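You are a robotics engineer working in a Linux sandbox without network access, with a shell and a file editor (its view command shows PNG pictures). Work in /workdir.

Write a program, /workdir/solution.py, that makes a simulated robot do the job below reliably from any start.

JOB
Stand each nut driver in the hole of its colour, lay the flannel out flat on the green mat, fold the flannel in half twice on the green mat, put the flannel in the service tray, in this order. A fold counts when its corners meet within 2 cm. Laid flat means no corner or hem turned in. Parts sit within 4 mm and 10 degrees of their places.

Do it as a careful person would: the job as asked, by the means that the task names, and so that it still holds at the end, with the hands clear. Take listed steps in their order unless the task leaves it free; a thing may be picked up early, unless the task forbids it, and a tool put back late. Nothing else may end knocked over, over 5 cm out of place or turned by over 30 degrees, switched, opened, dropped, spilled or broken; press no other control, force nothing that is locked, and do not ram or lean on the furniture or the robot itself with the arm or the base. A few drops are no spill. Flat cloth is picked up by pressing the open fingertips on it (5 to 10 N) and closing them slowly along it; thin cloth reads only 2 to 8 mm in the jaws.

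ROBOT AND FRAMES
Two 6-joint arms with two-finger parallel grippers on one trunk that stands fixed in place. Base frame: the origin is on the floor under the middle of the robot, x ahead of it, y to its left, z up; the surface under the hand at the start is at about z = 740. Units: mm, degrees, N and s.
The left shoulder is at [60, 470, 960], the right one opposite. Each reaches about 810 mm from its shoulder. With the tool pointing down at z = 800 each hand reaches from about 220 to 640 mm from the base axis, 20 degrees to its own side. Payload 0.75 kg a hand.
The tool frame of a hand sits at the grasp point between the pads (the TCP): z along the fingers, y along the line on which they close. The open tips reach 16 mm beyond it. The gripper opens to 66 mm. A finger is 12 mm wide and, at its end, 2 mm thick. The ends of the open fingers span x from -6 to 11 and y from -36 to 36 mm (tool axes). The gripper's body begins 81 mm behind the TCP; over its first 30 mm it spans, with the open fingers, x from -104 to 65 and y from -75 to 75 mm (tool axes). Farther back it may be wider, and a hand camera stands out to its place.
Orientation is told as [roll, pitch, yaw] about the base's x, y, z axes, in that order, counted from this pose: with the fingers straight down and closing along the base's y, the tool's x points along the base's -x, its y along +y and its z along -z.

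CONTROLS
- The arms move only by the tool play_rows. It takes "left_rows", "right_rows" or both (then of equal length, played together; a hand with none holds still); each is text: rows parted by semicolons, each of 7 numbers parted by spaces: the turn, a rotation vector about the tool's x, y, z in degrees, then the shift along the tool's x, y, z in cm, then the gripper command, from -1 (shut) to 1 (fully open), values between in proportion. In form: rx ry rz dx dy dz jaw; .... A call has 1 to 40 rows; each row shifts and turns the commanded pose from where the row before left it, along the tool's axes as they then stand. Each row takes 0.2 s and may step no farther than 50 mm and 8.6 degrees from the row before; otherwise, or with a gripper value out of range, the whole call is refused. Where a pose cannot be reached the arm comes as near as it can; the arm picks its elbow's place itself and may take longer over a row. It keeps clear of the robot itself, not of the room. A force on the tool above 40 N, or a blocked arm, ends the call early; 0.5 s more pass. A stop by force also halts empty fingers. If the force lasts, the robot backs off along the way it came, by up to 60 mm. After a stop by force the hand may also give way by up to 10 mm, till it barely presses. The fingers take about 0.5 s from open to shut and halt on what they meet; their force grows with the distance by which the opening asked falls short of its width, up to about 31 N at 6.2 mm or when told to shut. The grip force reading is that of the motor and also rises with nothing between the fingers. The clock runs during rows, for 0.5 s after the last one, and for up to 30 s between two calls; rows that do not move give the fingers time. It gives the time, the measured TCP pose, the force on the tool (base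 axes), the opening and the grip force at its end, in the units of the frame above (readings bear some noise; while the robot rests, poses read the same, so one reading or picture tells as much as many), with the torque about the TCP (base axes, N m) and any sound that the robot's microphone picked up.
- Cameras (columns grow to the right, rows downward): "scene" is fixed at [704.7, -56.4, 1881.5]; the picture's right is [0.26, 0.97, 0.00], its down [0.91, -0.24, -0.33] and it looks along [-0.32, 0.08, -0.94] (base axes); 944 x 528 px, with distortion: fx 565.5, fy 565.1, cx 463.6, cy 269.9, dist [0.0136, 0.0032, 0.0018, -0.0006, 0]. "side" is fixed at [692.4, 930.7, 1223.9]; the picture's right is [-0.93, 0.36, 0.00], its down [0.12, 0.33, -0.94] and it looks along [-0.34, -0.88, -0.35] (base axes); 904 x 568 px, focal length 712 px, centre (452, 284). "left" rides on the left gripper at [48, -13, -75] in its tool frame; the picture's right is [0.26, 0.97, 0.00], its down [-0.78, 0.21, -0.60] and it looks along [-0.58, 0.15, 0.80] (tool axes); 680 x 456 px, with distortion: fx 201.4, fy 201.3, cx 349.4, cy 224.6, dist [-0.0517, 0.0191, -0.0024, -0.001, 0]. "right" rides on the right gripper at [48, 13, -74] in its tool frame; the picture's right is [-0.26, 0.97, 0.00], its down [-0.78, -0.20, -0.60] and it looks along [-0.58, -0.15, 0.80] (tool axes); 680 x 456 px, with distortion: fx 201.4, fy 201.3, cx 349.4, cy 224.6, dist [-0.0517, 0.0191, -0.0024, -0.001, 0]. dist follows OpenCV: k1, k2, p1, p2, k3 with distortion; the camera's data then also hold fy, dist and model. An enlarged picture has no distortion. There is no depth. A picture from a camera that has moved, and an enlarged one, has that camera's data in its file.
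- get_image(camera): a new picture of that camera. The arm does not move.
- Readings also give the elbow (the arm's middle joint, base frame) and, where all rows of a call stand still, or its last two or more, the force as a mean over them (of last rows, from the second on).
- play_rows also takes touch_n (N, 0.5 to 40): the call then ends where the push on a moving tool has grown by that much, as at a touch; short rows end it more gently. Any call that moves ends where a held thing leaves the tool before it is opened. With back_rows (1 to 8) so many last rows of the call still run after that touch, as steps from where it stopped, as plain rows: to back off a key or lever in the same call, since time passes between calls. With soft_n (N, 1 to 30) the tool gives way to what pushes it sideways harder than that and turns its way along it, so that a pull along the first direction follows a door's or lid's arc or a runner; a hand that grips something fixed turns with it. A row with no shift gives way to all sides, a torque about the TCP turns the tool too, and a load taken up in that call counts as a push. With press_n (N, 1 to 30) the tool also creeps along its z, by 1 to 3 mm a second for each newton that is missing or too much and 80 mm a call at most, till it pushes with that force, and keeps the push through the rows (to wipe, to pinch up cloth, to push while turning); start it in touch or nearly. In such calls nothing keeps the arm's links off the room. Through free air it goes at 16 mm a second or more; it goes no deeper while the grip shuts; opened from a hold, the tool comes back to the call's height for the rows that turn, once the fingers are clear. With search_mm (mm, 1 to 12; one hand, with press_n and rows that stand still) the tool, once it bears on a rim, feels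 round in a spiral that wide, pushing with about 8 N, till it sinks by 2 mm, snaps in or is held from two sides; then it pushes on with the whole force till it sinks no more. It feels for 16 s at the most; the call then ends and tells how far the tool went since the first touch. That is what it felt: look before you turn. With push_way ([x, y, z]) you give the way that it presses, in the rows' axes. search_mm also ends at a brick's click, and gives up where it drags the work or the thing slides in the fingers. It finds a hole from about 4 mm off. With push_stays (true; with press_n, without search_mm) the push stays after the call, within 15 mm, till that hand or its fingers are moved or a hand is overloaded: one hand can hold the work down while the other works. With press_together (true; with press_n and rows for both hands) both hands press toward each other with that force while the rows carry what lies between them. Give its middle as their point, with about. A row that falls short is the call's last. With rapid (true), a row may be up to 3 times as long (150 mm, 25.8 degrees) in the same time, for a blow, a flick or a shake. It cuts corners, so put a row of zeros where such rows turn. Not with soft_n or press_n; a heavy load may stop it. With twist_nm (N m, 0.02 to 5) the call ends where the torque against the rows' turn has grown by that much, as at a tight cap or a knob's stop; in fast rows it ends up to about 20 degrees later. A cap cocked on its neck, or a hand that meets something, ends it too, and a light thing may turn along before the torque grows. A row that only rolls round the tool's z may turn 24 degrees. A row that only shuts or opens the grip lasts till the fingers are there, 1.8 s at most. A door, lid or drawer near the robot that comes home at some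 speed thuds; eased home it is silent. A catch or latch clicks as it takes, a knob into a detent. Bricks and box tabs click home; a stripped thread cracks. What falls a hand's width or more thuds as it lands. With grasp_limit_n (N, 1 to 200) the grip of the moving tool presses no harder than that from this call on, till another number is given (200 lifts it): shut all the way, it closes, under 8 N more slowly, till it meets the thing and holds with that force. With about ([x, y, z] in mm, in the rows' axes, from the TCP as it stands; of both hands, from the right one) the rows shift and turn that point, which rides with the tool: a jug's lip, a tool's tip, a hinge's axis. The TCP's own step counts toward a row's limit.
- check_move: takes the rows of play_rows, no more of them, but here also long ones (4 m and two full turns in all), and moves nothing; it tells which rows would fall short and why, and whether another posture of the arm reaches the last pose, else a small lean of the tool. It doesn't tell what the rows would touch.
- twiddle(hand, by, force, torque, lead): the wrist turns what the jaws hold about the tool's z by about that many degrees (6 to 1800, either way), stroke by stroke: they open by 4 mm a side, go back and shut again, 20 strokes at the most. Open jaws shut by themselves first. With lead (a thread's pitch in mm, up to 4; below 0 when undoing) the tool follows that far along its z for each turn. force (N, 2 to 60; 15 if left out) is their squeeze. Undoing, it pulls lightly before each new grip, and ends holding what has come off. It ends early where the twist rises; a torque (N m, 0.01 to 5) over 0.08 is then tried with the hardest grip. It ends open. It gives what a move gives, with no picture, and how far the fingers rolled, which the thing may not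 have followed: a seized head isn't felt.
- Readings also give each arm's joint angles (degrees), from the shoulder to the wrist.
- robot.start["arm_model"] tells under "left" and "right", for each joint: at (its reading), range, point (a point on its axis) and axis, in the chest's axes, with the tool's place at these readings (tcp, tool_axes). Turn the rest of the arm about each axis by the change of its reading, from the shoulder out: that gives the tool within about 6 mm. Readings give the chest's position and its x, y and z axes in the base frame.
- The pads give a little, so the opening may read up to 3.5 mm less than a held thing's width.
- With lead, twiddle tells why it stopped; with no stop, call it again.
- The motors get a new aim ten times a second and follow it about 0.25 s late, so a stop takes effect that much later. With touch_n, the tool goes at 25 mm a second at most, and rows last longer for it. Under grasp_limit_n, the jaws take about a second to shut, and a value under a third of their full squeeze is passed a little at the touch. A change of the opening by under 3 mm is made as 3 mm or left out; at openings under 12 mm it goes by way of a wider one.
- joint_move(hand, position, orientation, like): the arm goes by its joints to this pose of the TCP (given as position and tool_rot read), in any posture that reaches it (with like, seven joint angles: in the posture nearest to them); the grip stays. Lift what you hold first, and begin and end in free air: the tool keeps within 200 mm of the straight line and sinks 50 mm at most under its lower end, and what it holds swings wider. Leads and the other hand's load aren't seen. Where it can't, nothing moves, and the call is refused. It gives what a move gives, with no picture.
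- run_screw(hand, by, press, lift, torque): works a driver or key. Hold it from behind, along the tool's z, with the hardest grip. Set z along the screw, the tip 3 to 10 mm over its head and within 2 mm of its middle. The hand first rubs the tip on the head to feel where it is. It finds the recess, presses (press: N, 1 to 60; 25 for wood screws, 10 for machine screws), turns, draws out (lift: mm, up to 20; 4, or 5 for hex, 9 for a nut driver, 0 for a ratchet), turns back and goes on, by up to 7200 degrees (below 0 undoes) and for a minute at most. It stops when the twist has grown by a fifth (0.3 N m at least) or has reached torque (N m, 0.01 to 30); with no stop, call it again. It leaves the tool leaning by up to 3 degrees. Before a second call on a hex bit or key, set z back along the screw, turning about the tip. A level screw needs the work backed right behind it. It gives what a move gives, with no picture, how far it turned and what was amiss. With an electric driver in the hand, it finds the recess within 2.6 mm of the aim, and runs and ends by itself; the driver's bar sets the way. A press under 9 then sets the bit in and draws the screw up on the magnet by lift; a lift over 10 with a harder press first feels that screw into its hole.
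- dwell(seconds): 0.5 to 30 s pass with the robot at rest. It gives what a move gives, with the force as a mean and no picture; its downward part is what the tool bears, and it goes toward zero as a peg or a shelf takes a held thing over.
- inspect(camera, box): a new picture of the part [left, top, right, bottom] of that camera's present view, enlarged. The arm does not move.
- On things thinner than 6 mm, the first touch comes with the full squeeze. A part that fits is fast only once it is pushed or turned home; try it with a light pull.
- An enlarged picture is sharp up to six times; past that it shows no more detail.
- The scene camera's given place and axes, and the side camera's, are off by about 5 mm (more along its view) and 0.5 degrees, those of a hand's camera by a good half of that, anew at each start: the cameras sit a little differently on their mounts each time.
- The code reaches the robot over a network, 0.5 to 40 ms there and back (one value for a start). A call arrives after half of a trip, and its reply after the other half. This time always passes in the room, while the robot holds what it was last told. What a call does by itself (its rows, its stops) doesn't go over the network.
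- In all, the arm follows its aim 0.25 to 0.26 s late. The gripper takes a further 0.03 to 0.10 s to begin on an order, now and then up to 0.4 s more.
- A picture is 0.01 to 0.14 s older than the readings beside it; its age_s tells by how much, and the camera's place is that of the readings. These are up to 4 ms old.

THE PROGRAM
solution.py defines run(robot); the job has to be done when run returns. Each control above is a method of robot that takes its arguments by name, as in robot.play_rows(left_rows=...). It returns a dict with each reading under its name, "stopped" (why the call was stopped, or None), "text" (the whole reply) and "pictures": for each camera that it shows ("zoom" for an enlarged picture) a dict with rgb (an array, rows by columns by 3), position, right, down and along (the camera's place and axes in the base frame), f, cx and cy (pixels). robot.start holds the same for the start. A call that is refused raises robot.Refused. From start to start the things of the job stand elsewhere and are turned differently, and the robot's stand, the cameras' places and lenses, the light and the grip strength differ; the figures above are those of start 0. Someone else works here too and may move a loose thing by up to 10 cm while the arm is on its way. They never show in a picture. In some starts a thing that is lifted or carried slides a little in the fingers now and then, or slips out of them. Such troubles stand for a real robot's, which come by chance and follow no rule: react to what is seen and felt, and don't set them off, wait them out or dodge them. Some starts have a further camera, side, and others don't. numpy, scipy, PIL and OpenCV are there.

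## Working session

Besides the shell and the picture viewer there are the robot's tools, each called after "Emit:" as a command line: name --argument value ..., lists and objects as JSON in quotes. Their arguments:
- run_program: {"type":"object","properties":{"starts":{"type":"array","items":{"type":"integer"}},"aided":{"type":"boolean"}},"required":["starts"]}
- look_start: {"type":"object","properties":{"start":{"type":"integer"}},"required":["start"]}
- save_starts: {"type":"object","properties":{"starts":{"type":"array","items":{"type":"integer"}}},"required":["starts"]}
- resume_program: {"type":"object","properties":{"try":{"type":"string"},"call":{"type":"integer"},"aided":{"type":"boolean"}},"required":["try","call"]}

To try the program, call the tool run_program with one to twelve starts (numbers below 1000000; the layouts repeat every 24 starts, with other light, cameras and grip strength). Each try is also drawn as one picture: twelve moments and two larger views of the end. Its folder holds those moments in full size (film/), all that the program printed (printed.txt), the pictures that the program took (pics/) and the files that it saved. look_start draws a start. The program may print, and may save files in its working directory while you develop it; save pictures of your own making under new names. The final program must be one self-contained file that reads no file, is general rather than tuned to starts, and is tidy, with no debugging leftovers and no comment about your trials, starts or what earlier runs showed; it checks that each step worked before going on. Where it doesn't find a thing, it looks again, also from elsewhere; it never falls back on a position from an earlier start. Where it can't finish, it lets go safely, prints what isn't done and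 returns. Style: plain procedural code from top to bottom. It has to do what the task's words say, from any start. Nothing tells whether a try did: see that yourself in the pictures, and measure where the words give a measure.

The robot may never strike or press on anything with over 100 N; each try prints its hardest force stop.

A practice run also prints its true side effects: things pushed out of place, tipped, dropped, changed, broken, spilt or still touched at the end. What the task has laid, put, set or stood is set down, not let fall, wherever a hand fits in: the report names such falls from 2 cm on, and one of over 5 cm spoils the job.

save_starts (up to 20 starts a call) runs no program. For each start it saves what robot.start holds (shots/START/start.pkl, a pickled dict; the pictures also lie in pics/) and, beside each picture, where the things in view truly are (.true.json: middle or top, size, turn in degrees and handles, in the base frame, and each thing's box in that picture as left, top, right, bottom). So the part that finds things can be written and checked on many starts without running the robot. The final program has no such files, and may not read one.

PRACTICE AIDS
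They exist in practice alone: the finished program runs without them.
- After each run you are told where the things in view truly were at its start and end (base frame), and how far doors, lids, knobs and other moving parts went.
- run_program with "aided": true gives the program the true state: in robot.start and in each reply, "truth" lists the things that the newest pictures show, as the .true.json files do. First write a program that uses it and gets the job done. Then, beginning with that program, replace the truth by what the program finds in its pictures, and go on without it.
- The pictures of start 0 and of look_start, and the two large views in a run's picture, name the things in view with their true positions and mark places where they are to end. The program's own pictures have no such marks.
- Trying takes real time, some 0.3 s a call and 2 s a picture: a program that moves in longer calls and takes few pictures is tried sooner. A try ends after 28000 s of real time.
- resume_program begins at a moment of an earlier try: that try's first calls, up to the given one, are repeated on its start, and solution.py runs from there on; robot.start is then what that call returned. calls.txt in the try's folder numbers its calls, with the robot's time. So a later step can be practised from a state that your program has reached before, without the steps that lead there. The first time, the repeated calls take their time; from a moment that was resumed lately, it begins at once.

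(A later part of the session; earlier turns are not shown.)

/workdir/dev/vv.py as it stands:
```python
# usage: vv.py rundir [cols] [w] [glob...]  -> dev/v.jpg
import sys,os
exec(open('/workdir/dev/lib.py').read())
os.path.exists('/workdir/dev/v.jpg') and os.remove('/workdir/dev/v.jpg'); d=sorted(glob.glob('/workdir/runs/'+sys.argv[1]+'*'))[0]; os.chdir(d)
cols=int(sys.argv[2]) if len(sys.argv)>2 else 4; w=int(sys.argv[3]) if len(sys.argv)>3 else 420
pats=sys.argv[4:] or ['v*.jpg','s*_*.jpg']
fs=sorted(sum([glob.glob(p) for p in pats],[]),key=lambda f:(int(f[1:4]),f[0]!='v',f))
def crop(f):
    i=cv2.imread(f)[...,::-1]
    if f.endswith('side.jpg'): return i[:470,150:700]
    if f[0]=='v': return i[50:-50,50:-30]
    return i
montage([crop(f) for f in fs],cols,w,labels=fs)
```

Emit:
run_program --starts '[3,10,14,7,2,0]' --aided true

```text
start 3: the program ran to its end; ended at 618 s after 382 calls; force stops 0; side effects: none; picture: runs/048_start3/film.png
truly, at the start (base frame, mm): service tray middle [463.0, 332.0, 769.0], turned -90.0 degrees; red nut driver middle [444.0, 263.0, 756.0], turned -90.0 degrees; orange nut driver middle [443.0, 447.0, 756.0], turned -90.0 degrees; yellow nut driver middle [443.0, 217.0, 756.0], turned -90.0 degrees; green nut driver middle [443.0, 355.0, 756.0], turned -90.0 degrees; blue nut driver middle [444.0, 401.0, 756.0], turned -90.0 degrees; black nut driver middle [443.0, 309.0, 756.0], turned -90.0 degrees; flannel middle [478.0, -79.0, 763.0], its own corners [[552.0, -91.0, 741.0], [474.0, -187.0, 743.0], [370.0, -134.0, 741.0], [547.0, 18.0, 741.0]], 20% lying open; green mat top [490.0, -78.0, 740.0], turned -90.0 degrees; service tray top [442.0, 332.0, 746.0], turned -90.0 degrees
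truly, at the end (base frame, mm): service tray middle [463.0, 332.0, 769.0], turned -90.0 degrees; red nut driver middle [584.0, 463.0, 813.0], turned 80.0 degrees; orange nut driver middle [586.0, 410.0, 813.0], turned 94.0 degrees; yellow nut driver middle [584.0, 359.0, 813.0], turned 90.0 degrees; green nut driver middle [584.0, 307.0, 813.0], turned 92.0 degrees; blue nut driver middle [583.0, 254.0, 813.0], turned 90.0 degrees; black nut driver middle [585.0, 201.0, 813.0], turned 91.0 degrees; flannel middle [429.0, 324.0, 751.0], its own corners [[343.0, 225.0, 749.0], [359.0, 268.0, 750.0], [355.0, 251.0, 751.0], [343.0, 221.0, 747.0]], 27% lying open; green mat top [490.0, -78.0, 740.0], turned -90.0 degrees; service tray top [442.0, 332.0, 746.0], turned -90.0 degrees; folded blue work t-shirt middle [514.0, 671.0, 769.0], turned -89.0 degrees; folded blue work t-shirt middle [531.0, 676.0, 749.0], turned -91.0 degrees
flat at 492.4
done

start 10: the program ran to its end; ended at 682 s after 414 calls; force stops 0; side effects: none; picture: runs/048_start10/film.png
truly, at the start (base frame, mm): service tray middle [463.0, 32.0, 769.0], turned -90.0 degrees; red nut driver middle [444.0, -37.0, 756.0], turned -90.0 degrees; orange nut driver middle [443.0, 147.0, 756.0], turned -90.0 degrees; yellow nut driver middle [443.0, -83.0, 756.0], turned -90.0 degrees; green nut driver middle [443.0, 55.0, 756.0], turned -90.0 degrees; blue nut driver middle [444.0, 101.0, 756.0], turned -90.0 degrees; black nut driver middle [443.0, 9.0, 756.0], turned -90.0 degrees; flannel middle [393.0, -332.0, 762.0], its own corners [[470.0, -333.0, 747.0], [412.0, -445.0, 743.0], [319.0, -423.0, 741.0], [443.0, -247.0, 754.0]], 19% lying open; green mat top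 [490.0, -378.0, 740.0], turned -90.0 degrees; service tray top [442.0, 32.0, 746.0], turned -90.0 degrees; folded blue work t-shirt middle [514.0, 371.0, 769.0], turned -89.0 degrees; folded blue work t-shirt middle [531.0, 376.0, 749.0], turned -91.0 degrees
truly, at the end (base frame, mm): service tray middle [463.0, 32.0, 769.0], turned -90.0 degrees; red nut driver middle [584.0, 163.0, 813.0], turned 91.0 degrees; orange nut driver middle [583.0, 110.0, 813.0], turned 90.0 degrees; yellow nut driver middle [583.0, 57.0, 813.0], turned 121.0 degrees; green nut driver middle [586.0, 2.0, 813.0], turned 81.0 degrees; blue nut driver middle [583.0, -45.0, 813.0], turned 59.0 degrees; black nut driver middle [583.0, -99.0, 813.0], turned 90.0 degrees; flannel middle [435.0, -380.0, 745.0], its own corners [[306.0, -565.0, 741.0], [323.0, -182.0, 757.0], [491.0, -195.0, 754.0], [549.0, -543.0, 743.0]], 60% lying open; green mat top [490.0, -378.0, 740.0], turned -90.0 degrees; service tray top [442.0, 32.0, 746.0], turned -90.0 degrees; folded blue work t-shirt middle [514.0, 371.0, 769.0], turned -89.0 degrees; folded blue work t-shirt middle [531.0, 376.0, 749.0], turned -91.0 degrees
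EXC Trouble('the flannel could not be laid flat')

start 14: the program ran to its end; ended at 632 s after 399 calls; force stops 0; side effects: none; picture: runs/048_start14/film.png
truly, at the start (base frame, mm): service tray middle [363.0, 432.0, 769.0], turned -90.0 degrees; red nut driver middle [344.0, 363.0, 756.0], turned -90.0 degrees; orange nut driver middle [343.0, 547.0, 756.0], turned -90.0 degrees; yellow nut driver middle [343.0, 317.0, 756.0], turned -90.0 degrees; green nut driver middle [343.0, 455.0, 756.0], turned -90.0 degrees; blue nut driver middle [344.0, 501.0, 756.0], turned -90.0 degrees; black nut driver middle [343.0, 409.0, 756.0], turned -90.0 degrees; flannel middle [311.0, 74.0, 761.0], its own corners [[391.0, 57.0, 741.0], [316.0, -38.0, 742.0], [217.0, -1.0, 741.0], [365.0, 175.0, 741.0]], 20% lying open; green mat top [390.0, 22.0, 740.0], turned -90.0 degrees; service tray top [342.0, 432.0, 746.0], turned -90.0 degrees
truly, at the end (base frame, mm): service tray middle [363.0, 432.0, 769.0], turned -90.0 degrees; red nut driver middle [483.0, 563.0, 813.0], turned 88.0 degrees; orange nut driver middle [484.0, 508.0, 813.0], turned 107.0 degrees; yellow nut driver middle [484.0, 457.0, 813.0], turned 79.0 degrees; green nut driver middle [483.0, 406.0, 813.0], turned 93.0 degrees; blue nut driver middle [483.0, 353.0, 813.0], turned 89.0 degrees; black nut driver middle [483.0, 303.0, 813.0], turned 90.0 degrees; flannel middle [427.0, -10.0, 741.0], its own corners [[256.0, 179.0, 741.0], [263.0, -208.0, 745.0], [595.0, -206.0, 743.0], [589.0, 185.0, 741.0]], 100% lying open; green mat top [390.0, 22.0, 740.0], turned -90.0 degrees; service tray top [342.0, 432.0, 746.0], turned -90.0 degrees; folded blue work t-shirt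 middle [414.0, 771.0, 769.0], turned -89.0 degrees; folded blue work t-shirt middle [431.0, 776.0, 749.0], turned -91.0 degrees
EXC Trouble('the flannel could not be laid flat')

start 7: the program ran to its end; ended at 597 s after 367 calls; force stops 0; side effects: none; picture: runs/048_start7/film.png
truly, at the start (base frame, mm): service tray middle [563.0, 232.0, 769.0], turned -90.0 degrees; red nut driver middle [544.0, 163.0, 756.0], turned -90.0 degrees; orange nut driver middle [543.0, 347.0, 756.0], turned -90.0 degrees; yellow nut driver middle [543.0, 117.0, 756.0], turned -90.0 degrees; green nut driver middle [543.0, 255.0, 756.0], turned -90.0 degrees; blue nut driver middle [544.0, 301.0, 756.0], turned -90.0 degrees; black nut driver middle [543.0, 209.0, 756.0], turned -90.0 degrees; flannel middle [482.0, -147.0, 761.0], its own corners [[569.0, -154.0, 754.0], [513.0, -261.0, 742.0], [412.0, -246.0, 741.0], [516.0, -48.0, 741.0]], 21% lying open; green mat top [590.0, -178.0, 740.0], turned -90.0 degrees; service tray top [542.0, 232.0, 746.0], turned -90.0 degrees
truly, at the end (base frame, mm): service tray middle [563.0, 232.0, 769.0], turned -90.0 degrees; red nut driver middle [683.0, 362.0, 813.0], turned 90.0 degrees; orange nut driver middle [682.0, 310.0, 813.0], turned 88.0 degrees; yellow nut driver middle [684.0, 257.0, 813.0], turned 91.0 degrees; green nut driver middle [684.0, 206.0, 813.0], turned 91.0 degrees; blue nut driver middle [683.0, 154.0, 813.0], turned 92.0 degrees; black nut driver middle [684.0, 102.0, 813.0], turned 79.0 degrees; flannel middle [569.0, -200.0, 745.0], its own corners [[452.0, -409.0, 741.0], [463.0, -43.0, 741.0], [670.0, 3.0, 744.0], [654.0, -366.0, 756.0]], 67% lying open; green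 mat top [590.0, -178.0, 740.0], turned -90.0 degrees; service tray top [542.0, 232.0, 746.0], turned -90.0 degrees; folded blue work t-shirt middle [614.0, 571.0, 769.0], turned -89.0 degrees
EXC Trouble('the flannel could not be laid flat')

start 2: the program ran to its end; ended at 702 s after 475 calls; force stops 1, the hardest at 40 N; side effects: none; picture: runs/048_start2/film.png
truly, at the start (base frame, mm): service tray middle [413.0, 82.0, 769.0], turned -90.0 degrees; red nut driver middle [394.0, 13.0, 756.0], turned -90.0 degrees; orange nut driver middle [393.0, 197.0, 756.0], turned -90.0 degrees; yellow nut driver middle [393.0, -33.0, 756.0], turned -90.0 degrees; green nut driver middle [393.0, 105.0, 756.0], turned -90.0 degrees; blue nut driver middle [394.0, 151.0, 756.0], turned -90.0 degrees; black nut driver middle [393.0, 59.0, 756.0], turned -90.0 degrees; flannel middle [466.0, -285.0, 764.0], its own corners [[543.0, -294.0, 741.0], [452.0, -400.0, 742.0], [355.0, -336.0, 741.0], [515.0, -232.0, 742.0]], 19% lying open; green mat top [440.0, -328.0, 740.0], turned -90.0 degrees; service tray top [392.0, 82.0, 746.0], turned -90.0 degrees
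truly, at the end (base frame, mm): service tray middle [413.0, 82.0, 769.0], turned -90.0 degrees; red nut driver middle [535.0, 212.0, 813.0], turned 90.0 degrees; orange nut driver middle [533.0, 159.0, 813.0], turned 89.0 degrees; yellow nut driver middle [534.0, 109.0, 813.0], turned 89.0 degrees; green nut driver middle [534.0, 55.0, 813.0], turned 90.0 degrees; blue nut driver middle [534.0, 3.0, 813.0], turned 84.0 degrees; black nut driver middle [533.0, -47.0, 813.0], turned 70.0 degrees; flannel middle [380.0, -311.0, 744.0], its own corners [[264.0, -91.0, 741.0], [293.0, -467.0, 743.0], [504.0, -506.0, 741.0], [546.0, -185.0, 741.0]], 77% lying open; green mat top [440.0, -328.0, 740.0], turned -90.0 degrees; service tray top [392.0, 82.0, 746.0], turned -90.0 degrees; folded blue work t-shirt middle [464.0, 421.0, 769.0], turned -89.0 degrees; folded blue work t-shirt middle [481.0, 426.0, 749.0], turned -91.0 degrees
EXC Trouble('the flannel could not be laid flat')

start 0: the program ran to its end; ended at 661 s after 428 calls; force stops 0; side effects: none; picture: runs/048_start0/film.png
truly, at the start (base frame, mm): service tray middle [413.0, 282.0, 769.0], turned -90.0 degrees; red nut driver middle [393.0, 213.0, 756.0], turned -90.0 degrees; orange nut driver middle [393.0, 397.0, 756.0], turned -90.0 degrees; yellow nut driver middle [393.0, 167.0, 756.0], turned -90.0 degrees; green nut driver middle [393.0, 305.0, 756.0], turned -90.0 degrees; blue nut driver middle [394.0, 351.0, 756.0], turned -90.0 degrees; black nut driver middle [393.0, 259.0, 756.0], turned -90.0 degrees; flannel middle [411.0, -124.0, 763.0], its own corners [[483.0, -144.0, 743.0], [396.0, -236.0, 744.0], [305.0, -163.0, 741.0], [476.0, -35.0, 741.0]],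 19% lying open; green mat top [440.0, -128.0, 740.0], turned -90.0 degrees; service tray top [392.0, 282.0, 746.0], turned -90.0 degrees
truly, at the end (base frame, mm): service tray middle [413.0, 282.0, 769.0], turned -90.0 degrees; red nut driver middle [531.0, 411.0, 813.0], turned 94.0 degrees; orange nut driver middle [532.0, 358.0, 813.0], turned 91.0 degrees; yellow nut driver middle [532.0, 307.0, 813.0], turned 91.0 degrees; green nut driver middle [532.0, 254.0, 813.0], turned 90.0 degrees; blue nut driver middle [532.0, 205.0, 813.0], turned 92.0 degrees; black nut driver middle [533.0, 153.0, 813.0], turned 90.0 degrees; flannel middle [483.0, -182.0, 753.0], its own corners [[450.0, -9.0, 743.0], [539.0, -281.0, 741.0], [553.0, -248.0, 753.0], [438.0, -43.0, 741.0]], 30% lying open; green mat top [440.0, -128.0, 740.0], turned -90.0 degrees; service tray top [392.0, 282.0, 746.0], turned -90.0 degrees; folded blue work t-shirt middle [463.0, 621.0, 769.0], turned -89.0 degrees; folded blue work t-shirt middle [480.0, 626.0, 749.0], turned -91.0 degrees
EXC Trouble('the flannel could not be laid flat')
```

```bash
cd /workdir; cat dev/lg.sh dev/ms.sh; for s in 14 10; do echo "=== $s"; sed -n '/STATE stood/,$p' runs/048_start$s/log.txt | grep -a "STATE\|flat?\|HELD\|MISHAP\|SPAN\|slide\|MOVED\|take worth\|cloth share" | cut -c1-170; done; set -f; PATS='v*.jpg' dev/ms.sh 048 8 230 14 10 7 2 0
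```

```text
#!/bin/bash
# short log
grep -v "^\[.*[0-9] $" /workdir/runs/$1/log.txt | grep -v "pic c\|^survey\|^  *\[\|TEXT\|^cloth share\|^flat? \[.*share 0\.[0-7]" | sed 's/.top_z.: [0-9.]*, //; s/.lies_open.://; s/, \(7[0-9][0-9]\)\]/]/g' | cut -c1-${2:-130}
#!/bin/bash
# ms.sh RUNNO cols w starts... : one-line logs + stacked montage
r=$1; c=$2; w=$3; shift 3
for s in "$@"; do echo "== $s"; /workdir/dev/lg.sh ${r}_start$s 150 | grep -v "^grip\|TRUTH\|HELD .* True\|^  \|Trace\|^shades\|surveyed\|^lay edge\|held thing" | sed 's/likeness //; s/free //; s/long //; s/False/F/g; s/True/T/g; s/\(\.[0-9]\)[0-9]\{3,\}/\1/g; s/^\(\[ *[0-9]* *[0-9.]*\]\).*g[0-9]* /\1 /; s/^take //; s/STATE //' | tr '\n' ';'; echo; python3 /workdir/dev/vv.py ${r}_start$s $c $w $PATS; cp /workdir/dev/v.jpg /workdir/dev/v_$s.jpg; done
python3 - "$@" <<'EOP'
import cv2,numpy as np,sys
cv2.imwrite('/workdir/dev/v.jpg',np.vstack([np.pad(cv2.imread('/workdir/dev/v_%s.jpg'%s),((0,4),(0,0),(0,0)),constant_values=255) for s in sys.argv[1:]]))
EOP
=== 14
STATE stood t 279.4
cloth share 0.19 [(210, -3, 95, 1.0), (300, -47, 114, 0.82), (361, -22, 108, 0.29), (375, 59, 58, 0.31), (371, 179, 101, 0.3), (324, 199, 143, 0.0), (256, 165, 124, 0.0),
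STATE round36 t 290.3
flat? [-214.8 -188.3 -190.1 -226.2] dent 25.4 [ 0.  10.   2.9  3. ] share 0.194
take worth 0.76 cost 39
HELD pinch True 1.9
HELD hem True 1.9 lean 135
SPAN 353.8053973108375
cloth share 0.70 [(283, -151, 106, 0.99), (490, -190, 88, 0.58), (511, -146, 108, 0.43), (573, 183, 102, 0.47), (308, 233, 93, 0.9)]
STATE round59 t 389.1
flat? [  -7.3 -125.6  -16.   -69. ] dent 14.3 [9.  9.9 5.8 4.7] share 0.698
HELD sweep True 1.2
cloth share 0.67 [(283, -150, 106, 0.98), (487, -190, 87, 0.58), (511, -146, 107, 0.41), (572, 183, 103, 0.47), (373, 218, 72, 0.48), (323, 185, 120, 0.0), (283, 147, 23,
HELD sweep True 1.0
SPAN 368.83362835476606
cloth share 0.99 [(249, -195, 91, 1.0), (587, -206, 100, 1.0), (583, 182, 101, 0.91), (252, 187, 96, 1.0)]
STATE round63 t 445.8
flat? [-9.2  3.2 -4.8 -4.1] dent 6.6 [10.  10.  10.   9.1] share 0.991
slide [-4.4  9.5] 0.0 ('right', array([348.5, 145.3]), 32)
cloth share 1.00 [(248, -194, 95, 1.0), (585, -205, 96, 1.0), (586, 182, 103, 0.92), (255, 195, 95, 0.95)]
STATE round65 t 467.3
flat? [-2.2  2.4 -4.2 -3.2] dent 7.0 [ 9.5 10.  10.   9.2] share 1.000
slide [-7.3  1.4] 0.0 ('right', array([302.9,  17.7]), 0)
cloth share 1.00 [(247, -192, 89, 1.0), (584, -204, 95, 1.0), (587, 183, 100, 0.97), (255, 196, 95, 0.95)]
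STATE round67 t 483.9
flat? [-3.7  2.3 -5.  -2.8] dent 6.0 [ 9.5 10.  10.   9.7] share 0.999
HELD sweep True 2.2
cloth share 0.97 [(247, -192, 89, 1.0), (584, -204, 100, 1.0), (584, 185, 102, 1.0), (314, 194, 93, 0.59), (272, 149, 119, 0.0)]
HELD sweep True 1.9
SPAN 376.69097306057034
cloth share 1.00 [(251, -215, 93, 1.0), (588, -218, 95, 1.0), (582, 172, 103, 1.0), (247, 170, 100, 0.95)]
STATE round71 t 541.4
flat? [-7.5  1.9 -1.8  0.7] dent 6.6 [ 9.5 10.  10.  10. ] share 1.002
slide [ 0.5 27.1] 0.0 ('left', array([423.1, 129. ]), 0)
cloth share 1.01 [(250, -200, 93, 1.0), (584, -205, 102, 1.0), (585, 188, 103, 0.99), (248, 189, 101, 0.96)]
STATE round73 t 558.4
flat? [-3.  -1.4  0.4  1.7] dent 6.9 [ 9.6 10.  10.   9.9] share 1.006
slide [-1.2  7.4] 0.0 ('right', array([394.3, 154.1]), 44)
cloth share 1.01 [(249, -191, 91, 1.0), (583, -200, 98, 1.0), (588, 191, 103, 0.92), (252, 198, 102, 0.98)]
STATE round75 t 577.1
flat? [-2.4 -0.4 -1.1  1.3] dent 6.5 [ 9.8 10.  10.   9.2] share 1.005
HELD sweep True 1.9
cloth share 0.98 [(245, -187, 95, 1.0), (584, -199, 98, 1.0), (586, 193, 104, 0.9), (317, 208, 110, 0.39), (278, 165, 137, 0.0), (248, 114, 80, 0.26)]
HELD sweep True 1.9
SPAN 368.6123065813783
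cloth share 1.01 [(255, -209, 93, 1.0), (590, -208, 99, 1.0), (586, 182, 103, 0.99), (247, 178, 102, 0.96)]
STATE round79 t 631.7
=== 10
STATE stood t 288.4
cloth share 0.19 [(322, -425, 94, 0.48), (402, -456, 106, 0.87), (455, -423, 121, 0.0), (467, -333, 63, 0.0), (442, -243, 96, 0.44), (408, -205, 106, 0.32), (352, -238, 1
STATE round33 t 295.4
flat? [-232.4 -270.8 -175.7 -170.4] dent 9.7 [0.  8.7 0.  3.2] share 0.194
take worth 0.75 cost 27
HELD pinch True 1.5
HELD hem True 8.7 lean 130
SPAN 382.02219246579295
cloth share 0.59 [(287, -482, 95, 1.0), (491, -521, 92, 0.21), (527, -135, 99, 0.44), (343, -137, 97, 0.3)]
STATE round39 t 363.2
flat? [ -45.9 -129.5  -10.9 -152.6] dent 5.2 [ 3.  10.   2.1  4.4] share 0.587
take worth 0.97 cost 29
HELD pinch True 2.3
HELD hem True 2.3 lean 135
SPAN 306.8199899243692
cloth share 0.63 [(301, -556, 105, 0.67), (518, -582, 95, 0.7), (502, -222, 102, 0.7), (469, -187, 128, 0.2), (290, -182, 100, 0.87)]
STATE round47 t 432.0
flat? [ -16.5 -124.     8.8 -161.2] dent 15.5 [8.7 0.  7.  0. ] share 0.628
slide [13.4 26.9] 0.0 ('right', array([ 456.6, -272.5]), 0)
cloth share 0.64 [(309, -540, 110, 0.68), (530, -561, 98, 0.7), (516, -202, 110, 0.65), (485, -157, 124, 0.25), (306, -157, 100, 0.79)]
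STATE round49 t 445.9
flat? [ -11.  -118.3    9.5 -161.3] dent 9.0 [7.9 0.  7.  0. ] share 0.642
HELD sweep True 2.3
cloth share 0.62 [(301, -534, 101, 0.96), (527, -561, 95, 0.69), (517, -202, 108, 0.64), (486, -158, 127, 0.24), (340, -146, 66, 0.22), (296, -458, 137, 0.34)]
HELD sweep True 1.9
SPAN 359.1125190859353
cloth share 0.67 [(288, -538, 88, 1.0), (509, -569, 97, 1.0), (544, -188, 104, 0.81), (315, -154, 96, 0.75)]
STATE round53 t 500.0
flat? [  -6.4 -112.3   -9.3 -103.5] dent 5.8 [ 7.5 10.  10.   8.1] share 0.670
slide [ 4.6 -1.6] 0.0 ('right', array([ 480.9, -382.7]), 0)
cloth share 0.68 [(288, -538, 88, 1.0), (510, -570, 96, 0.99), (544, -187, 103, 0.81), (314, -154, 97, 0.69)]
STATE round55 t 512.5
flat? [  -6.7 -110.8   -7.8 -102.4] dent 6.1 [ 6.9 10.   9.9  8.1] share 0.675
slide [ 4.5 -1.3] 0.0 ('right', array([ 483.1, -379.3]), 0)
cloth share 0.68 [(287, -538, 88, 1.0), (509, -571, 99, 0.98), (545, -186, 104, 0.89), (315, -154, 99, 0.77)]
STATE round57 t 525.0
flat? [  -6.9 -110.1   -5.6 -102.9] dent 6.7 [ 7.7 10.   9.8  8.9] share 0.679
take worth 0.99 cost 29
HELD pinch True 2.3
HELD hem True 1.9 lean 135
SPAN 333.30297018262866
cloth share 0.57 [(288, -501, 103, 0.99), (544, -565, 109, 0.3), (527, -171, 124, 0.31), (405, -149, 101, 1.0), (389, -215, 141, 0.0)]
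STATE round65 t 589.5
flat? [ -20.8  -77.1   -3.1 -212.9] dent 19.9 [10.   9.9  0.   3.1] share 0.574
slide [ 1.1 -6.1] 0.0 ('right', array([ 467. , -505.9]), 0)
cloth share 0.58 [(288, -502, 102, 1.0), (542, -566, 105, 0.3), (527, -171, 125, 0.3), (405, -150, 102, 1.0), (387, -209, 137, 0.22)]
STATE round67 t 603.3
flat? [ -21.1  -78.4   -0.5 -213.2] dent 19.9 [10. 10.  3.  3.] share 0.575
slide [ 1.4 -5.5] 0.0 ('right', array([ 477. , -503.6]), 0)
cloth share 0.58 [(288, -503, 103, 0.98), (542, -571, 106, 0.3), (528, -173, 123, 0.32), (405, -149, 102, 1.0), (388, -217, 136, 0.0)]
STATE round69 t 615.5
flat? [ -19.6  -75.3   -0.3 -213.1] dent 19.4 [10.   9.8  3.   3.2] share 0.579
take worth 1.00 cost 28
HELD pinch True 2.7
HELD hem True 9.9 lean 135
SPAN 317.1405535567649
cloth share 0.60 [(308, -564, 96, 0.94), (523, -577, 128, 0.0), (549, -542, 123, 0.0), (487, -191, 129, 0.25), (319, -187, 78, 0.28)]
STATE round78 t 681.6
== 14
lying {'black': array([314.3, 408.1, 756.3,   0.6]), 'blue': array([313.6, 500.8, 756.3,  -0.1]), 'green': array([313.5, 454.6, 756.3,   0.2]), 'yello;look black namespace(score=np.float32(0.2), middle=array([314.3, 408.1, 756.3]), heading=np.float64(0.6)) [ 2.4 -0.2  0.  -0.8];socket hole [-1.8  0.8] miss [-1.8  3.3] tip [-0.4 -1.6  2. ] 5.6;socket hole [-2.   1.8] miss [-0.2 -0.1] tip [-2.1  2.3  3.6] 5.6;tried -14.1 [-0.9 -1.6 -1.2];deep [ -2.    2.8 -45.8] [-0.5  0.  -0.8];look blue namespace(score=np.float32(0.6), middle=array([313.6, 500.8, 756.3]), heading=np.float64(-0.1)) [ 1.8 -1.   0.  -1.1];socket hole [-1.4  0.6] miss [-0.5  6.7] tip [-1.1 -3.6  3.1] 5.6;socket hole [-2.   1.8] miss [-2.2  0.1] tip [0.3 3.8 3.8] 5.6;socket hole [-1.8  1.6] miss [ 1.3 -0.6] tip [-3.   4.3  4.9] 5.6;socket hole [-1.8  1.6] miss [ 0.6 -1.4] tip [-2.3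  4.9  2.1] 5.6;socket hole [-1.8  1.6] miss [-0.1  0.2] tip [-1.8  3.1  2.2] 5.6;tried -14.8 [-1.1 -1.3 -1.8];deep [ -1.6   2.1 -46.4] [-0.9 -2.  -1.4];look green namespace(score=np.float32(0.5), middle=array([313.5, 454.6, 756.3]), heading=np.float64(0.1)) [ 1.   0.9  0.  -1.1];socket hole [-1.8  1.2] miss [-4.9  4.2] tip [ 2.  -1.2  4.1] 5.6;socket hole [-1.8  1.4] miss [0.4 1.6] tip [-3.2  1.6  3.6] 5.6;socket hole [-1.8  1.4] miss [ 1.  -1.3] tip [-3.8  4.3  1.9] 5.6;socket hole [-1.8  1.4] miss [ 0. -1.] tip [-2.6  3.9  3.2] 5.4;tried -13.2 [ 1.2 -2.4 -0.2];deep [ -2.4   2.2 -44.7] [ 0.5 -1.6  0.3];look yellow namespace(score=np.float32(0.7), middle=array([313.8, 316.7, 756.3]), heading=np.float64(-0.1)) [-0.4  0.9  0.   0. ];socket hole [-1.4  2.2] miss [-4.9 -0.8] tip [2.7 3.8 4.3] 5.1;socket hole [-1.6  2.2] miss [1.1 1.3] tip [-3.2  1.9  2.3] 5.4;socket hole [-1.8  2.4] miss [ 0.6 -0.5] tip [-2.5  3.6  3.6] 5.1;tried -12.8 [2.1 4.2 0.1];deep [ -2.5   4.1 -45.2] [ 0.8  3.7 -0.2];[ 239  210.9] fell short;joint move refused it found no way there; nothing moved;look orange namespace(score=np.float32(0.4), middle=array([314.5, 546.6, 756.3]), heading=np.float64(-0.0)) [1.  1.  0.  0.7];socket hole [-2.   0.6] miss [-1.2  2. ] tip [-1.4 -1.9  3.7] 4.9;socket hole [-2.2  0.8] miss [-1.  -0.9] tip [-2.   1.   2.5] 4.9;socket hole [-2.4  0.8] miss [-0.2 -0.5] tip [-2.3  1.2  1.9] 4.9;tried -14.5 [ 0.4 -0.8 -1.5];deep [ -1.5  -1.2 -44.7] [ 0.4 -2.1  0.3];look red namespace(score=np.float32(0.5), middle=array([314.3, 362.5, 756.3]), heading=np.float64(-0.1)) [-0.2  0.1  0.  -1.1];socket hole [-1.8  1.2] miss [-3.8  0.6] tip [0.3 1.7 2.7] 4.9;socket hole [-1.8  1.8] miss [1.1 3.7] tip [-4.6  0.2  1.1] 5.4;socket hole [-1.8  1.6] miss [-0.1 -1. ] tip [-3.1  3.6  2.3] 4.9;tried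 -13.5 [ 0.8  0.4 -0.5];deep [ -2.7   3.1 -47.2] [-0.5 -0.6 -2.2];stood t 279.4;round36 t 290.3;worth 0.76 cost 39;hem [ 297.8  -47.4 1081.6] depth 310 slope 3 slant 2 contrast 1.4;hem [ 286.3  -65.8 1084.6] depth 307 slope 2 slant 18 contrast 1.7;hem [ 285.   -64.9 1083.9] depth 308 slope 6 slant 22 contrast 1.7;SPAN 353.8;round59 t 389.1;SPAN 368.8;round63 t 445.8;flat? [-9.2  3.2 -4.8 -4.1] dent 6.6 [10.  10.  10.   9.1] share 0.991;slide [-4.4  9.5] 0.0 ('right', array([348.5, 145.3]), 32);round65 t 467.3;flat? [-2.2  2.4 -4.2 -3.2] dent 7.0 [ 9.5 10.  10.   9.2] share 1.000;slide [-7.3  1.4] 0.0 ('right', array([302.9,  17.7]), 0);round67 t 483.9;flat? [-3.7  2.3 -5.  -2.8] dent 6.0 [ 9.5 10.  10.   9.7] share 0.999;SPAN 376.6;round71 t 541.4;flat? [-7.5  1.9 -1.8  0.7] dent 6.6 [ 9.5 10.  10.  10. ] share 1.002;slide [ 0.5 27.1] 0.0 ('left', array([423.1, 129. ]), 0);round73 t 558.4;flat? [-3.  -1.4  0.4  1.7] dent 6.9 [ 9.6 10.  10.   9.9] share 1.006;slide [-1.2  7.4] 0.0 ('right', array([394.3, 154.1]), 44);round75 t 577.1;flat? [-2.4 -0.4 -1.1  1.3] dent 6.5 [ 9.8 10.  10.   9.2] share 1.005;SPAN 368.6;round79 t 631.7;<run_path>.Trouble: the flannel could not be laid flat;;
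== 10
lying {'black': array([421.4,   9.6, 756.3,   0. ]), 'blue': array([420.4, 101.7, 756.3,   0.1]), 'green': array([420.7,  55.6, 756.3,  -0. ]), 'yello;look black namespace(score=np.float32(0.3), middle=array([421.4,   9.6, 756.3]), heading=np.float64(0.0)) [-0.6  0.5  0.   2.3];socket hole [-1. -0.] miss [ 2.2 -2.4] tip [-3.1  1.5  2.5] 5.4;socket hole [-1. -0.] miss [0.7 0.3] tip [-1.5 -1.9  1.5] 5.6;tried -14.0 [-2.7  1.5 -1. ];deep [ -1.   -2.3 -47.5] [-2.9 -0.3 -2.5];look blue namespace(score=np.float32(0.6), middle=array([420.4, 101.7, 756.3]), heading=np.float64(0.0)) [ 1.9 -0.6  0.  -1. ];socket hole [-0.4 -1.2] miss [-3.5 -0.5] tip [ 1.2  2.8 -0.4] 5.6;socket hole [-0.6 -1.2] miss [ 0.1 -0.7] tip [-2.4  3.2 -0.6] 5.6;tried -17.6 [ 0.8  3.2 -4.6];deep [ -2.5   2.8 -49.6] [ 0.5  3.2 -4.6];look green namespace(score=np.float32(0.7), middle=array([420.7,  55.6, 756.3]), heading=np.float64(-0.0)) [ 0.6 -0.9  0.  -1.;socket hole [-0. -1.] miss [-2.2 -2.1] tip [ 0.2  2.9 -0.5] 5.6;socket hole [-0. -1.] miss [-0.   2.1] tip [-1.5 -1.2  1.7] 5.4;socket hole [ 0.2 -1. ] miss [ 0.4 -0.4] tip [-1.7  1.2  1.2] 5.4;tried -16.3 [-0.4  2.4 -3.4];deep [ -2.3   1.7 -48.6] [-0.4  1.7 -3.6];look yellow namespace(score=np.float32(1.1), middle=array([420.8, -82.5, 756.3]), heading=np.float64(-0.1)) [ 0.  -0.7  0.  -0.3;socket hole [-0.6 -0.6] miss [2.1 2.7] tip [-2.5 -1.8 -1.2] 5.4;socket hole [-0.8 -0.6] miss [-2.9 -1.2] tip [1.8 1.5 1.9] 5.1;socket hole [-0.6 -0.8] miss [-1.1 -1.2] tip [-2.4 -0.9 -1. ] 5.1;socket hole [-0.8 -0.6] miss [-0.9  0.2] tip [-3.2 -2.4 -1. ] 5.1;tried -17.9 [-0.9 -3.7 -5. ];deep [ -2.1  -2.3 -49.3] [-0.5 -2.6 -4.3];look orange namespace(score=np.float32(0.6), middle=array([420.9, 147.7, 756.3]), heading=np.float64(-0.0)) [ 0.2 -0.   0.   0.1];socket hole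 [ 0.4 -1.2] miss [1.6 0.1] tip [-2.8  0.9  0.7] 4.9;socket hole [ 0.4 -1. ] miss [-0.8 -1.5] tip [-0.2  2.6  1.2] 4.9;socket hole [ 0.4 -0.8] miss [0.3 0.7] tip [-1.2  0.   0.8] 4.9;tried -16.1 [-2.9  0.5 -3.2];deep [ -0.9   0.6 -45. ] [-1.6  1.8  0. ];look red namespace(score=np.float32(0.7), middle=array([421.2, -36.4, 756.3]), heading=np.float64(-0.0)) [-0.1 -0.5  0.  -1.1];socket hole [ 0.8 -1. ] miss [ 0.8 -1.2] tip [-1.7  3.1  1.8] 4.6;socket hole [ 0.8 -1. ] miss [-0.5  0.7] tip [-0.6  1.2  3.1] 4.6;socket hole [ 1. -1.] miss [-0.9  0.2] tip [0.2 1.5 4.2] 4.6;tried -14.7 [-1.5  2.7 -1.7];deep [ -0.4   2.3 -45.7] [-0.7  2.7 -0.7];stood t 288.4;round33 t 295.4;worth 0.75 cost 27;hem [ 334.5 -206.2 1049.1] depth 351 slope 3 slant 27 contrast 1.5;hem [ 336.1 -201.5 1048.8] depth 350 slope 1 slant 17 contrast 1.4;SPAN 382.0;round39 t 363.2;worth 0.97 cost 29;hem [ 397.9 -142.7 1067.1] depth 334 slope 0 slant 1 contrast 0.8;hem [ 401.  -142.3 1067.9] depth 334 slope 0 slant 1 contrast 0.7;SPAN 306.8;round47 t 432.0;slide [13.4 26.9] 0.0 ('right', array([ 456.6, -272.5]), 0);round49 t 445.9;SPAN 359.1;round53 t 500.0;slide [ 4.6 -1.6] 0.0 ('right', array([ 480.9, -382.7]), 0);round55 t 512.5;slide [ 4.5 -1.3] 0.0 ('right', array([ 483.1, -379.3]), 0);round57 t 525.0;worth 0.99 cost 29;hem [ 330.5 -150.8 1064.1] depth 326 slope 9 slant 12 contrast 1.4;hem [ 330.6 -151.2 1064.3] depth 325 slope 12 slant 16 contrast 1.3;SPAN 333.3;round65 t 589.5;slide [ 1.1 -6.1] 0.0 ('right', array([ 467. , -505.9]), 0);round67 t 603.3;slide [ 1.4 -5.5] 0.0 ('right', array([ 477. , -503.6]), 0);round69 t 615.5;worth 1.00 cost 28;hem [ 351.5 -139.7 1062. ] depth 331 slope 1 slant -0 contrast 1.1;hem [ 320.4 -178.  1069.5] depth 325 slope 1 slant 10 contrast 1.5;hem [ 358.1 -143.2 1064.8]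 depth 327 slope 2 slant 4 contrast 1.1;SPAN 317.1;round78 t 681.6;<run_path>.Trouble: the flannel could not be laid flat;;
== 7
lying {'black': array([516.2, 212.3, 756.3,   0.3]), 'blue': array([515.9, 304.4, 756.3,   0.3]), 'green': array([515.7, 258.4, 756.3,   0.3]), 'yello;look black namespace(score=np.float32(0.3), middle=array([516.2, 212.3, 756.3]), heading=np.float64(0.2)) [ 0.5 -0.5  0.  -2.3];socket hole [-0.4  0.2] miss [-1.1  2.7] tip [0.  0.5 0.9] 5.6;socket hole [-1.   0.2] miss [-0.8  0.4] tip [-2.   3.5 -0.1] 5.6;socket hole [-0.6  0.2] miss [-0.1 -1.1] tip [-1.3  4.3  0.5] 5.6;socket hole [-0.8  0.4] miss [-0.5  0.5] tip [-1.9  3.4  1.1] 5.6;tried -17.9 [-0.6  1.1 -4.9];deep [ -1.4   2.1 -48.5] [ 0.3  0.3 -3.5];look blue namespace(score=np.float32(0.6), middle=array([515.9, 304.4, 756.3]), heading=np.float64(0.2)) [ 1.7  0.1  0.  -0.4];socket hole [-0.6  0.2] miss [-1.   1.6] tip [-1.6  0.1  0.1] 5.6;socket hole [-0.8  0.2] miss [-0.4  0.5] tip [-2.   1.  -0.7] 5.6;tried -18.1 [-1.7 -1.3 -5.1];deep [ -1.9   0.3 -47.5] [-1.1 -1.  -2.5];look green namespace(score=np.float32(0.7), middle=array([515.7, 258.4, 756.3]), heading=np.float64(0.3)) [ 0.8  0.   0.  -0.7];socket hole [-0.8 -0.2] miss [-2.   2.8] tip [-0.1 -1.6  2.4] 5.6;socket hole [-1.   0.2] miss [ 1.  -0.1] tip [-2.8  1.3  1.4] 5.4;socket hole [-0.8 -0.2] miss [0.  0.3] tip [-1.7  0.6  1.3] 5.4;tried -15.0 [-1.9 -1.3 -2.1];deep [ -1.4  -0.9 -46.9] [-0.6 -3.2 -1.9];look yellow namespace(score=np.float32(1.0), middle=array([516.6, 120.2, 756.3]), heading=np.float64(0.2)) [0.8 0.3 0.  0.5];socket hole [-1.2 -0. ] miss [-2.3  2.1] tip [-0.1 -1.   1.8] 5.1;socket hole [-1.2 -0. ] miss [0.1 0.4] tip [-2.2  0.2  2.8] 5.1;tried -15.4 [-1.  -2.5 -2.4];deep [ -1.5  -0.3 -46.2] [ 0.4 -2.  -1.2];look orange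 namespace(score=np.float32(0.5), middle=array([515.3, 350.5, 756.3]), heading=np.float64(0.3)) [0.3 0.2 0.  0.2];socket hole [-1.6  0.2] miss [-1.2  1.7] tip [-1.1 -1.1  1.8] 4.9;socket hole [-1.6  0.2] miss [-0.1  1. ] tip [-1.9 -0.1  1.9] 4.9;socket hole [-1.6 -0.4] miss [-0.6 -0.4] tip [-1.5  0.8  2.8] 4.9;tried -13.2 [-0.4 -2.8 -0.3];deep [ -1.9   0.1 -45.5] [-0.8 -2.2 -0.5];look red namespace(score=np.float32(0.7), middle=array([516.5, 166.3, 756.3]), heading=np.float64(0.2)) [ 0.7 -0.2  0.  -0.7];socket hole [-1.   0.6] miss [-1.6  4.4] tip [-1.6 -1.6  1.9] 4.9;socket hole [-1.   0.6] miss [-0.4 -1.4] tip [-2.3  3.9  2.4] 4.6;socket hole [-0.8  0.6] miss [ 0.4 -0.3] tip [-3.2  3.   1.9] 4.6;tried -13.1 [-1.6 -2.4 -0.1];deep [ -3.    0.8 -45.5] [-1.3 -1.8 -0.5];stood t 257.6;round33 t 264.3;worth 0.76 cost 28;hem [ 440.2 -136.1 1021.7] depth 364 slope 2 slant 3 contrast 1.5;hem [ 451.7 -107.6 1019.2] depth 364 slope 2 slant 4 contrast 1.5;hem [ 465.9  -87.  1018.5] depth 365 slope 0 slant 20 contrast 1.5;hem [ 471.7  -82.7 1019.3] depth 364 slope 0 slant 16 contrast 1.5;SPAN 362.7;round41 t 335.3;worth 0.68 cost 28;HELD pinch F 0.0;worth 0.78 cost 31;hem [ 460.6 -135.7 1076. ] depth 312 slope 1 slant -21 contrast 1.3;hem [ 455.3 -134.9 1075.7] depth 313 slope 1 slant -20 contrast 1.4;SPAN 302.5;round49 t 420.6;worth 0.94 cost 30;hem [ 494.1  -30.4 1047. ] depth 350 slope 5 slant 11 contrast 0.4;hem [ 480.4  -38.4 1049.9] depth 337 slope 4 slant 0 contrast 1.1;hem [ 472.  -105.5 1049.4] depth 335 slope 3 slant -14 contrast 1.6;hem [ 498.6  -74.7 1046.7] depth 341 slope 1 slant -33 contrast 1.9;hem [ 497.9  -78.9 1049. ] depth 338 slope 0 slant -30 contrast 1.9;SPAN 333.1;round70 t 512.2;worth 0.49 cost 29;HELD pinch F 0.0;worth 0.48 cost 33;hem [ 435.7  -71.8 1081.7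] depth 311 slope 1 slant -16 contrast 0.8;hem [ 424.5  -92.1 1091. ] depth 302 slope 0 slant -28 contrast 1.0;hem [ 425.8  -94.2 1092.6] depth 300 slope 3 slant -24 contrast 1.0;SPAN 343.1;round79 t 597.4;<run_path>.Trouble: the flannel could not be laid flat;;
== 2
lying {'black': array([374.4,  57.2, 756.3,  -0. ]), 'blue': array([374.5, 149.2, 756.3,  -0. ]), 'green': array([374.1, 103.3, 756.3,  -0. ]), 'yello;look black namespace(score=np.float32(0.1), middle=array([374.4,  57.2, 756.3]), heading=np.float64(-0.0)) [-1.5  0.1  0.  -2.;socket hole [-2.   0.4] miss [-0.8  0.3] tip [-0.7  3.1 -1.5] 5.6;socket hole [-2.   0.2] miss [-1.1  0.2] tip [-1.1  3.1 -1.2] 5.6;socket hole [-2. -0.] miss [-0.   0.1] tip [-2.3  2.9 -0.8] 5.6;tried -19.7 [-1.2  3.2 -6.7];deep [ -2.6   2.8 -49.4] [-1.   2.4 -4.4];look blue namespace(score=np.float32(0.6), middle=array([374.5, 149.2, 756.3]), heading=np.float64(-0.0)) [-0.8  0.6  0.  -0.9;socket hole [-1.6 -0.4] miss [-2.7 -2.6] tip [ 0.1  3.5 -2.2] 5.6;socket hole [-2.  -0.6] miss [-0.5  0.8] tip [-1.7  0.3 -0.2] 5.6;socket hole [-2.  -0.6] miss [ 0.8 -1.2] tip [-3.1  2.2 -2.7] 5.4;socket hole [-1.8 -0.6] miss [-0.8  0.7] tip [-1.8  0.4 -1.3] 5.6;tried -18.6 [-0.7  3.5 -5.7];deep [ -1.8  -0.3 -49.6] [ 0.2  2.2 -4.6];look green namespace(score=np.float32(0.5), middle=array([374.1, 103.3, 756.3]), heading=np.float64(-0.0)) [-0.7  0.4  0.  -1. ];socket hole [-1.8 -0.6] miss [-2.5 -3.3] tip [-0.4  4.4 -1.7] 5.6;socket hole [-1.6 -0.4] miss [-0.8  2.4] tip [-1.8 -0.6 -0. ] 5.6;socket hole [-1.8 -0.4] miss [ 1.  -1.4] tip [-3.3  3.  -2.7] 5.1;socket hole [-1.8 -0.4] miss [-0.6  1. ] tip [-1.9  0.4  0.1] 5.4;socket hole [-1.6 -0.4] miss [-0.2 -1.9] tip [-2.5  2.7 -1.8] 5.6;socket hole [-1.8 -0.8] miss [-0.3  2.6] tip [-2.3 -1.1  0.3] 5.6;socket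 hole [-2.  -0.6] miss [ 0.8 -1.5] tip [-3.1  2.8 -2. ] 4.9;socket hole [-1.8 -0.6] miss [-0.6  0.2] tip [-1.9  1.  -0.2] 5.4;tried -18.9 [ 0.3  4.  -5.9];deep [ -1.8   0.2 -49.5] [ 0.4  2.  -4.5];look yellow namespace(score=np.float32(0.7), middle=array([374.1, -34.2, 756.3]), heading=np.float64(-0.1)) [-0.9  0.2  0.   0.;socket hole [-1.8 -0.6] miss [-3.2 -3.4] tip [-0.1  2.8 -0.7] 5.6;socket hole [-1.8 -0.8] miss [-1.7  1.3] tip [-1.  -1.3  2.3] 5.1;socket hole [-1.6 -0.8] miss [-0.2 -0.1] tip [-2.4 -0.1  1.9] 5.1;tried -14.7 [ 0.4  1.8 -1.7];deep [ -2.6   0.1 -46.9] [ 1.5  1.9 -1.9];look orange namespace(score=np.float32(0.4), middle=array([374.9, 195.1, 756.3]), heading=np.float64(0.6)) [-1.7  0.7  0.  -0.3];socket hole [-2.2 -0.6] miss [-2.9 -2.1] tip [0.  2.3 1.1] 5.1;socket hole [-2.2 -0.8] miss [-0.6  0.8] tip [-1.9 -0.5  2.7] 4.9;socket hole [-2.  -0.8] miss [-0.2  0.2] tip [-2.1  0.   2.5] 4.9;tried -16.6 [-0.5  2.2 -3.7];deep [ -2.2  -0.9 -46.7] [ 0.7  0.2 -1.7];look red namespace(score=np.float32(0.5), middle=array([374.2,  11.4, 756.3]), heading=np.float64(0.0)) [-1.1  0.3  0.  -0.8];socket hole [-2.  -0.6] miss [-2.3  0.1] tip [-0.4  1.3  1.5] 4.6;socket hole [-1.8 -0.4] miss [-1.7  1. ] tip [-0.9 -0.   2.9] 4.6;socket hole [-2.  -0.8] miss [-0.2 -0.4] tip [-2.4  1.3  3.2] 4.6;tried -14.5 [-0.9  1.  -1.6];deep [ -1.9   0.4 -46.3] [ 1.5 -0.5 -1.3];stood t 290.5;round40 t 302.5;worth 0.85 cost 29;hem [ 333.6 -136.  1076.3] depth 319 slope 3 slant -26 contrast 1.8;hem [ 297.8 -109.  1059.8] depth 345 slope 6 slant -1 contrast 2.0;hem [ 297.8 -125.3 1064.3] depth 337 slope 0 slant 27 contrast 2.0;hem [ 293.  -128.3 1062.5] depth 338 slope 5 slant 23 contrast 2.0;hem [ 306.4 -137.2 1059.8] depth 339 slope 2 slant 24 contrast 2.1;hem [ 308.5 -130.7 1058.4] depth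 341 slope 1 slant 25 contrast 2.1;hem [ 308.4 -130.3 1058.3] depth 342 slope 5 slant 18 contrast 2.2;SPAN 370.3;round62 t 400.8;worth 0.99 cost 28;[ 580  409.4] stopped in row 5 (right ha;hem [ 336.  -121.5 1051.1] depth 349 slope 11 slant -2 contrast 1.8;hem [ 342.7 -157.  1059.9] depth 335 slope 2 slant -4 contrast 1.7;hem [ 378.4 -181.8 1072.9] depth 320 slope 4 slant -33 contrast 0.6;hem [ 371.6 -170.4 1066.7] depth 327 slope 2 slant -35 contrast 0.6;hem [ 355.3 -156.9 1061.2] depth 333 slope 2 slant -14 contrast 1.8;hem [ 389.6 -167.6 1062.9] depth 334 slope 1 slant -31 contrast 0.6;hem [ 388.  -165.2 1062.1] depth 335 slope 0 slant -28 contrast 0.7;SPAN 332.0;round88 t 500.1;[ 830  521.3] stopped in row 7 (r;SPAN 353.3;round92 t 551.2;flat? [ -4.7 -12.   -4.1 -84.5] dent 24.6 [ 8.1 10.   9.2 10. ] share 0.864;SPAN 363.2;[ 987  591.1] | r [ 288.1 -501.1  754.4] e[1.8 0.1 2.;joint move refused it found no way there; nothing moved;MISHAP out of reach;joint move refused it found no way there; nothing moved;round96 t 608.8;worth 0.97 cost 29;hem [ 307.8 -225.4 1057.2] depth 340 slope 10 slant -35 contrast 2.1;hem [ 305.2 -220.1 1056.3] depth 341 slope 11 slant -26 contrast 1.9;hem [ 350.5 -152.8 1054.1] depth 335 slope 4 slant -0 contrast 1.1;hem [ 339.5 -148.2 1048.9] depth 341 slope 3 slant 14 contrast 1.4;hem [ 345.5 -157.9 1051.9] depth 337 slope 1 slant 19 contrast 1.2;hem [ 348.1 -162.9 1054.4] depth 333 slope 0 slant 21 contrast 1.2;hem [ 339.9 -145.7 1047.6] depth 347 slope 3 slant 11 contrast 0.8;hem [ 336.5 -144.6 1046. ] depth 349 slope 0 slant 15 contrast 0.8;SPAN 346.5;round119 t 701.8;<run_path>.Trouble: the flannel could not be laid flat;;
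== 0
lying {'black': array([368.6, 258. , 756.3,   0.2]), 'blue': array([367.2, 350.3, 756.3,   0.3]), 'green': array([367.4, 304.3, 756.3,   0.5]), 'yello;look black namespace(score=np.float32(0.1), middle=array([368.6, 258. , 756.3]), heading=np.float64(0.2)) [-1.9  0.2  0.  -1.9];socket hole [-1.4 -0.6] miss [-2.5  2.1] tip [-0.6 -0.7  3.4] 5.6;socket hole [-1.6 -0.6] miss [ 0.4 -0.3] tip [-3.5  1.8  1.1] 5.6;tried -14.4 [-1.1 -1.6 -1.4];deep [ -3.9   1.4 -47. ] [-1.9 -0.4 -2. ];look blue namespace(score=np.float32(0.6), middle=array([367.2, 350.3, 756.3]), heading=np.float64(0.3)) [ 0.8  2.   0.  -0.4];socket hole [-0.4  0.4] miss [-2.4  2.3] tip [ 0.5 -0.8  3.5] 5.6;socket hole [-0.6  0.8] miss [ 0.4 -0.2] tip [-2.5  1.9  2.2] 5.6;tried -14.6 [ 0.1 -0.6 -1.6];deep [ -2.3   2.5 -46.3] [-0.3  0.5 -1.3];look green namespace(score=np.float32(0.5), middle=array([367.4, 304.3, 756.3]), heading=np.float64(0.4)) [ 0.1 -0.   0.  -1. ];socket hole [-1.6 -0.6] miss [-2.8  2.5] tip [-0.7 -1.   2.9] 5.6;socket hole [-1.8 -0.2] miss [ 0.8 -0.7] tip [-4.9  2.3  1.3] 5.6;socket hole [-1.8 -0.4] miss [-0.4  0. ] tip [-3.6  1.5  1.8] 5.6;tried -14.3 [-1.  -0.3 -1.4];deep [ -3.8   0.5 -46.7] [-2.1 -1.1 -1.7];look yellow namespace(score=np.float32(0.7), middle=array([368.5, 166.5, 756.3]), heading=np.float64(0.2)) [-0.8  0.3  0.   0.5];socket hole [-1.6 -0.6] miss [-1.  1.] tip [-1.6 -1.2  2.5] 5.1;socket hole [-1.8 -0.8] miss [0.7 0.3] tip [-3.4 -0.7  1.6] 5.1;tried -13.8 [-2.  -2.6 -0.8];deep [ -3.8  -1.2 -46.9] [-3.  -2.  -1.9];look orange namespace(score=np.float32(0.5), middle=array([367.4, 396.2, 756.3]), heading=np.float64(0.5)) [0.4 1.3 0.  0.4];socket hole [-1.8 -0.8] miss [-1.5  1.6] tip [-1.  -1.6  2.4] 4.9;socket hole [-2.  -0.6] miss [ 1.6 -1.2] tip [-5.1  1.4  0.6] 5.1;socket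 hole [-2.  -0.8] miss [ 0.5 -0.1] tip [-3.2  0.1  1.7] 4.9;tried -15.5 [-2.8  0.4 -2.6];deep [ -3.8  -2.3 -47.7] [-3.8 -2.6 -2.7];look red namespace(score=np.float32(0.5), middle=array([368.4, 212.2, 756.3]), heading=np.float64(0.3)) [ 0.1  0.4  0.  -0.6];socket hole [-1.6 -0.8] miss [-1.8 -0.1] tip [-2.3  0.1  2.4] 4.6;socket hole [-1.4 -0.8] miss [-0.2 -0.9] tip [-4.6  0.8  1.9] 4.9;socket hole [-1.2 -0.6] miss [-0.9  0.7] tip [-3.8 -0.8  3.1] 5.1;socket hole [-1.6 -0.6] miss [ 0.6 -0.1] tip [-5.1 -0.3  1.7] 4.9;tried -14.6 [-2.5 -0.  -1.6];deep [ -5.1  -0.5 -46.7] [-2.7 -0.2 -1.7];stood t 256.8;round32 t 263.7;worth 0.75 cost 28;hem [ 291.4 -143.4 1037.1] depth 366 slope 9 slant 31 contrast 1.1;hem [ 395.2 -153.9 1046.9] depth 348 slope 1 slant -34 contrast 0.8;hem [ 385.1 -154.1 1047. ] depth 348 slope 1 slant -31 contrast 0.9;SPAN 342.3;round39 t 326.8;SPAN 373.5;round43 t 381.4;flat? [ -5.9 -12.3   3.2  -3.1] dent 3.3 [ 0.   9.8 10.   9.7] share 1.001;worth 1.03 cost 29;hem [ 312.7 -126.4 1043.3] depth 353 slope 2 slant 26 contrast 1.2;hem [ 314.3 -124.5 1043.4] depth 353 slope 0 slant 24 contrast 1.2;HELD hem F 0.0 lean 135;round75 t 495.3;worth 0.34 cost 26;[ 811  505.8] stopped in row 6 (right hand): th;hem [ 373.   -92.2 1079.9] depth 322 slope 1 slant -17 contrast 1.5;hem [ 372.1 -129.4 1061.9] depth 330 slope 11 slant 24 contrast 1.9;hem [ 372.8 -124.6 1060.2] depth 333 slope 1 slant 1 contrast 1.9;[ 920  542.2] | r [ 356.2 -269.8 1299.7] e[;SPAN 318.3;round86 t 564.0;worth 0.84 cost 35;hem [ 405.7 -207.4 1091.3] depth 301 slope 2 slant 17 contrast 0.6;hem [ 382.3 -214.3 1074.9] depth 313 slope 5 slant -20 contrast 0.5;hem [ 382.5 -214.6 1075. ] depth 313 slope 5 slant -24 contrast 0.6;HELD hem F 0.0 lean 125;hem [ 333.  -211.5 1064.1] depth 325 slope 3 slant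 0 contrast 0.4;hem [ 333.  -211.6 1064.1] depth 324 slope 0 slant -12 contrast 0.5;[1153  637.6] | r [ 361.2 -262.1 1310.4];SPAN 313.3;round99 t 661.4;<run_path>.Trouble: the flannel could not be laid flat;;
```

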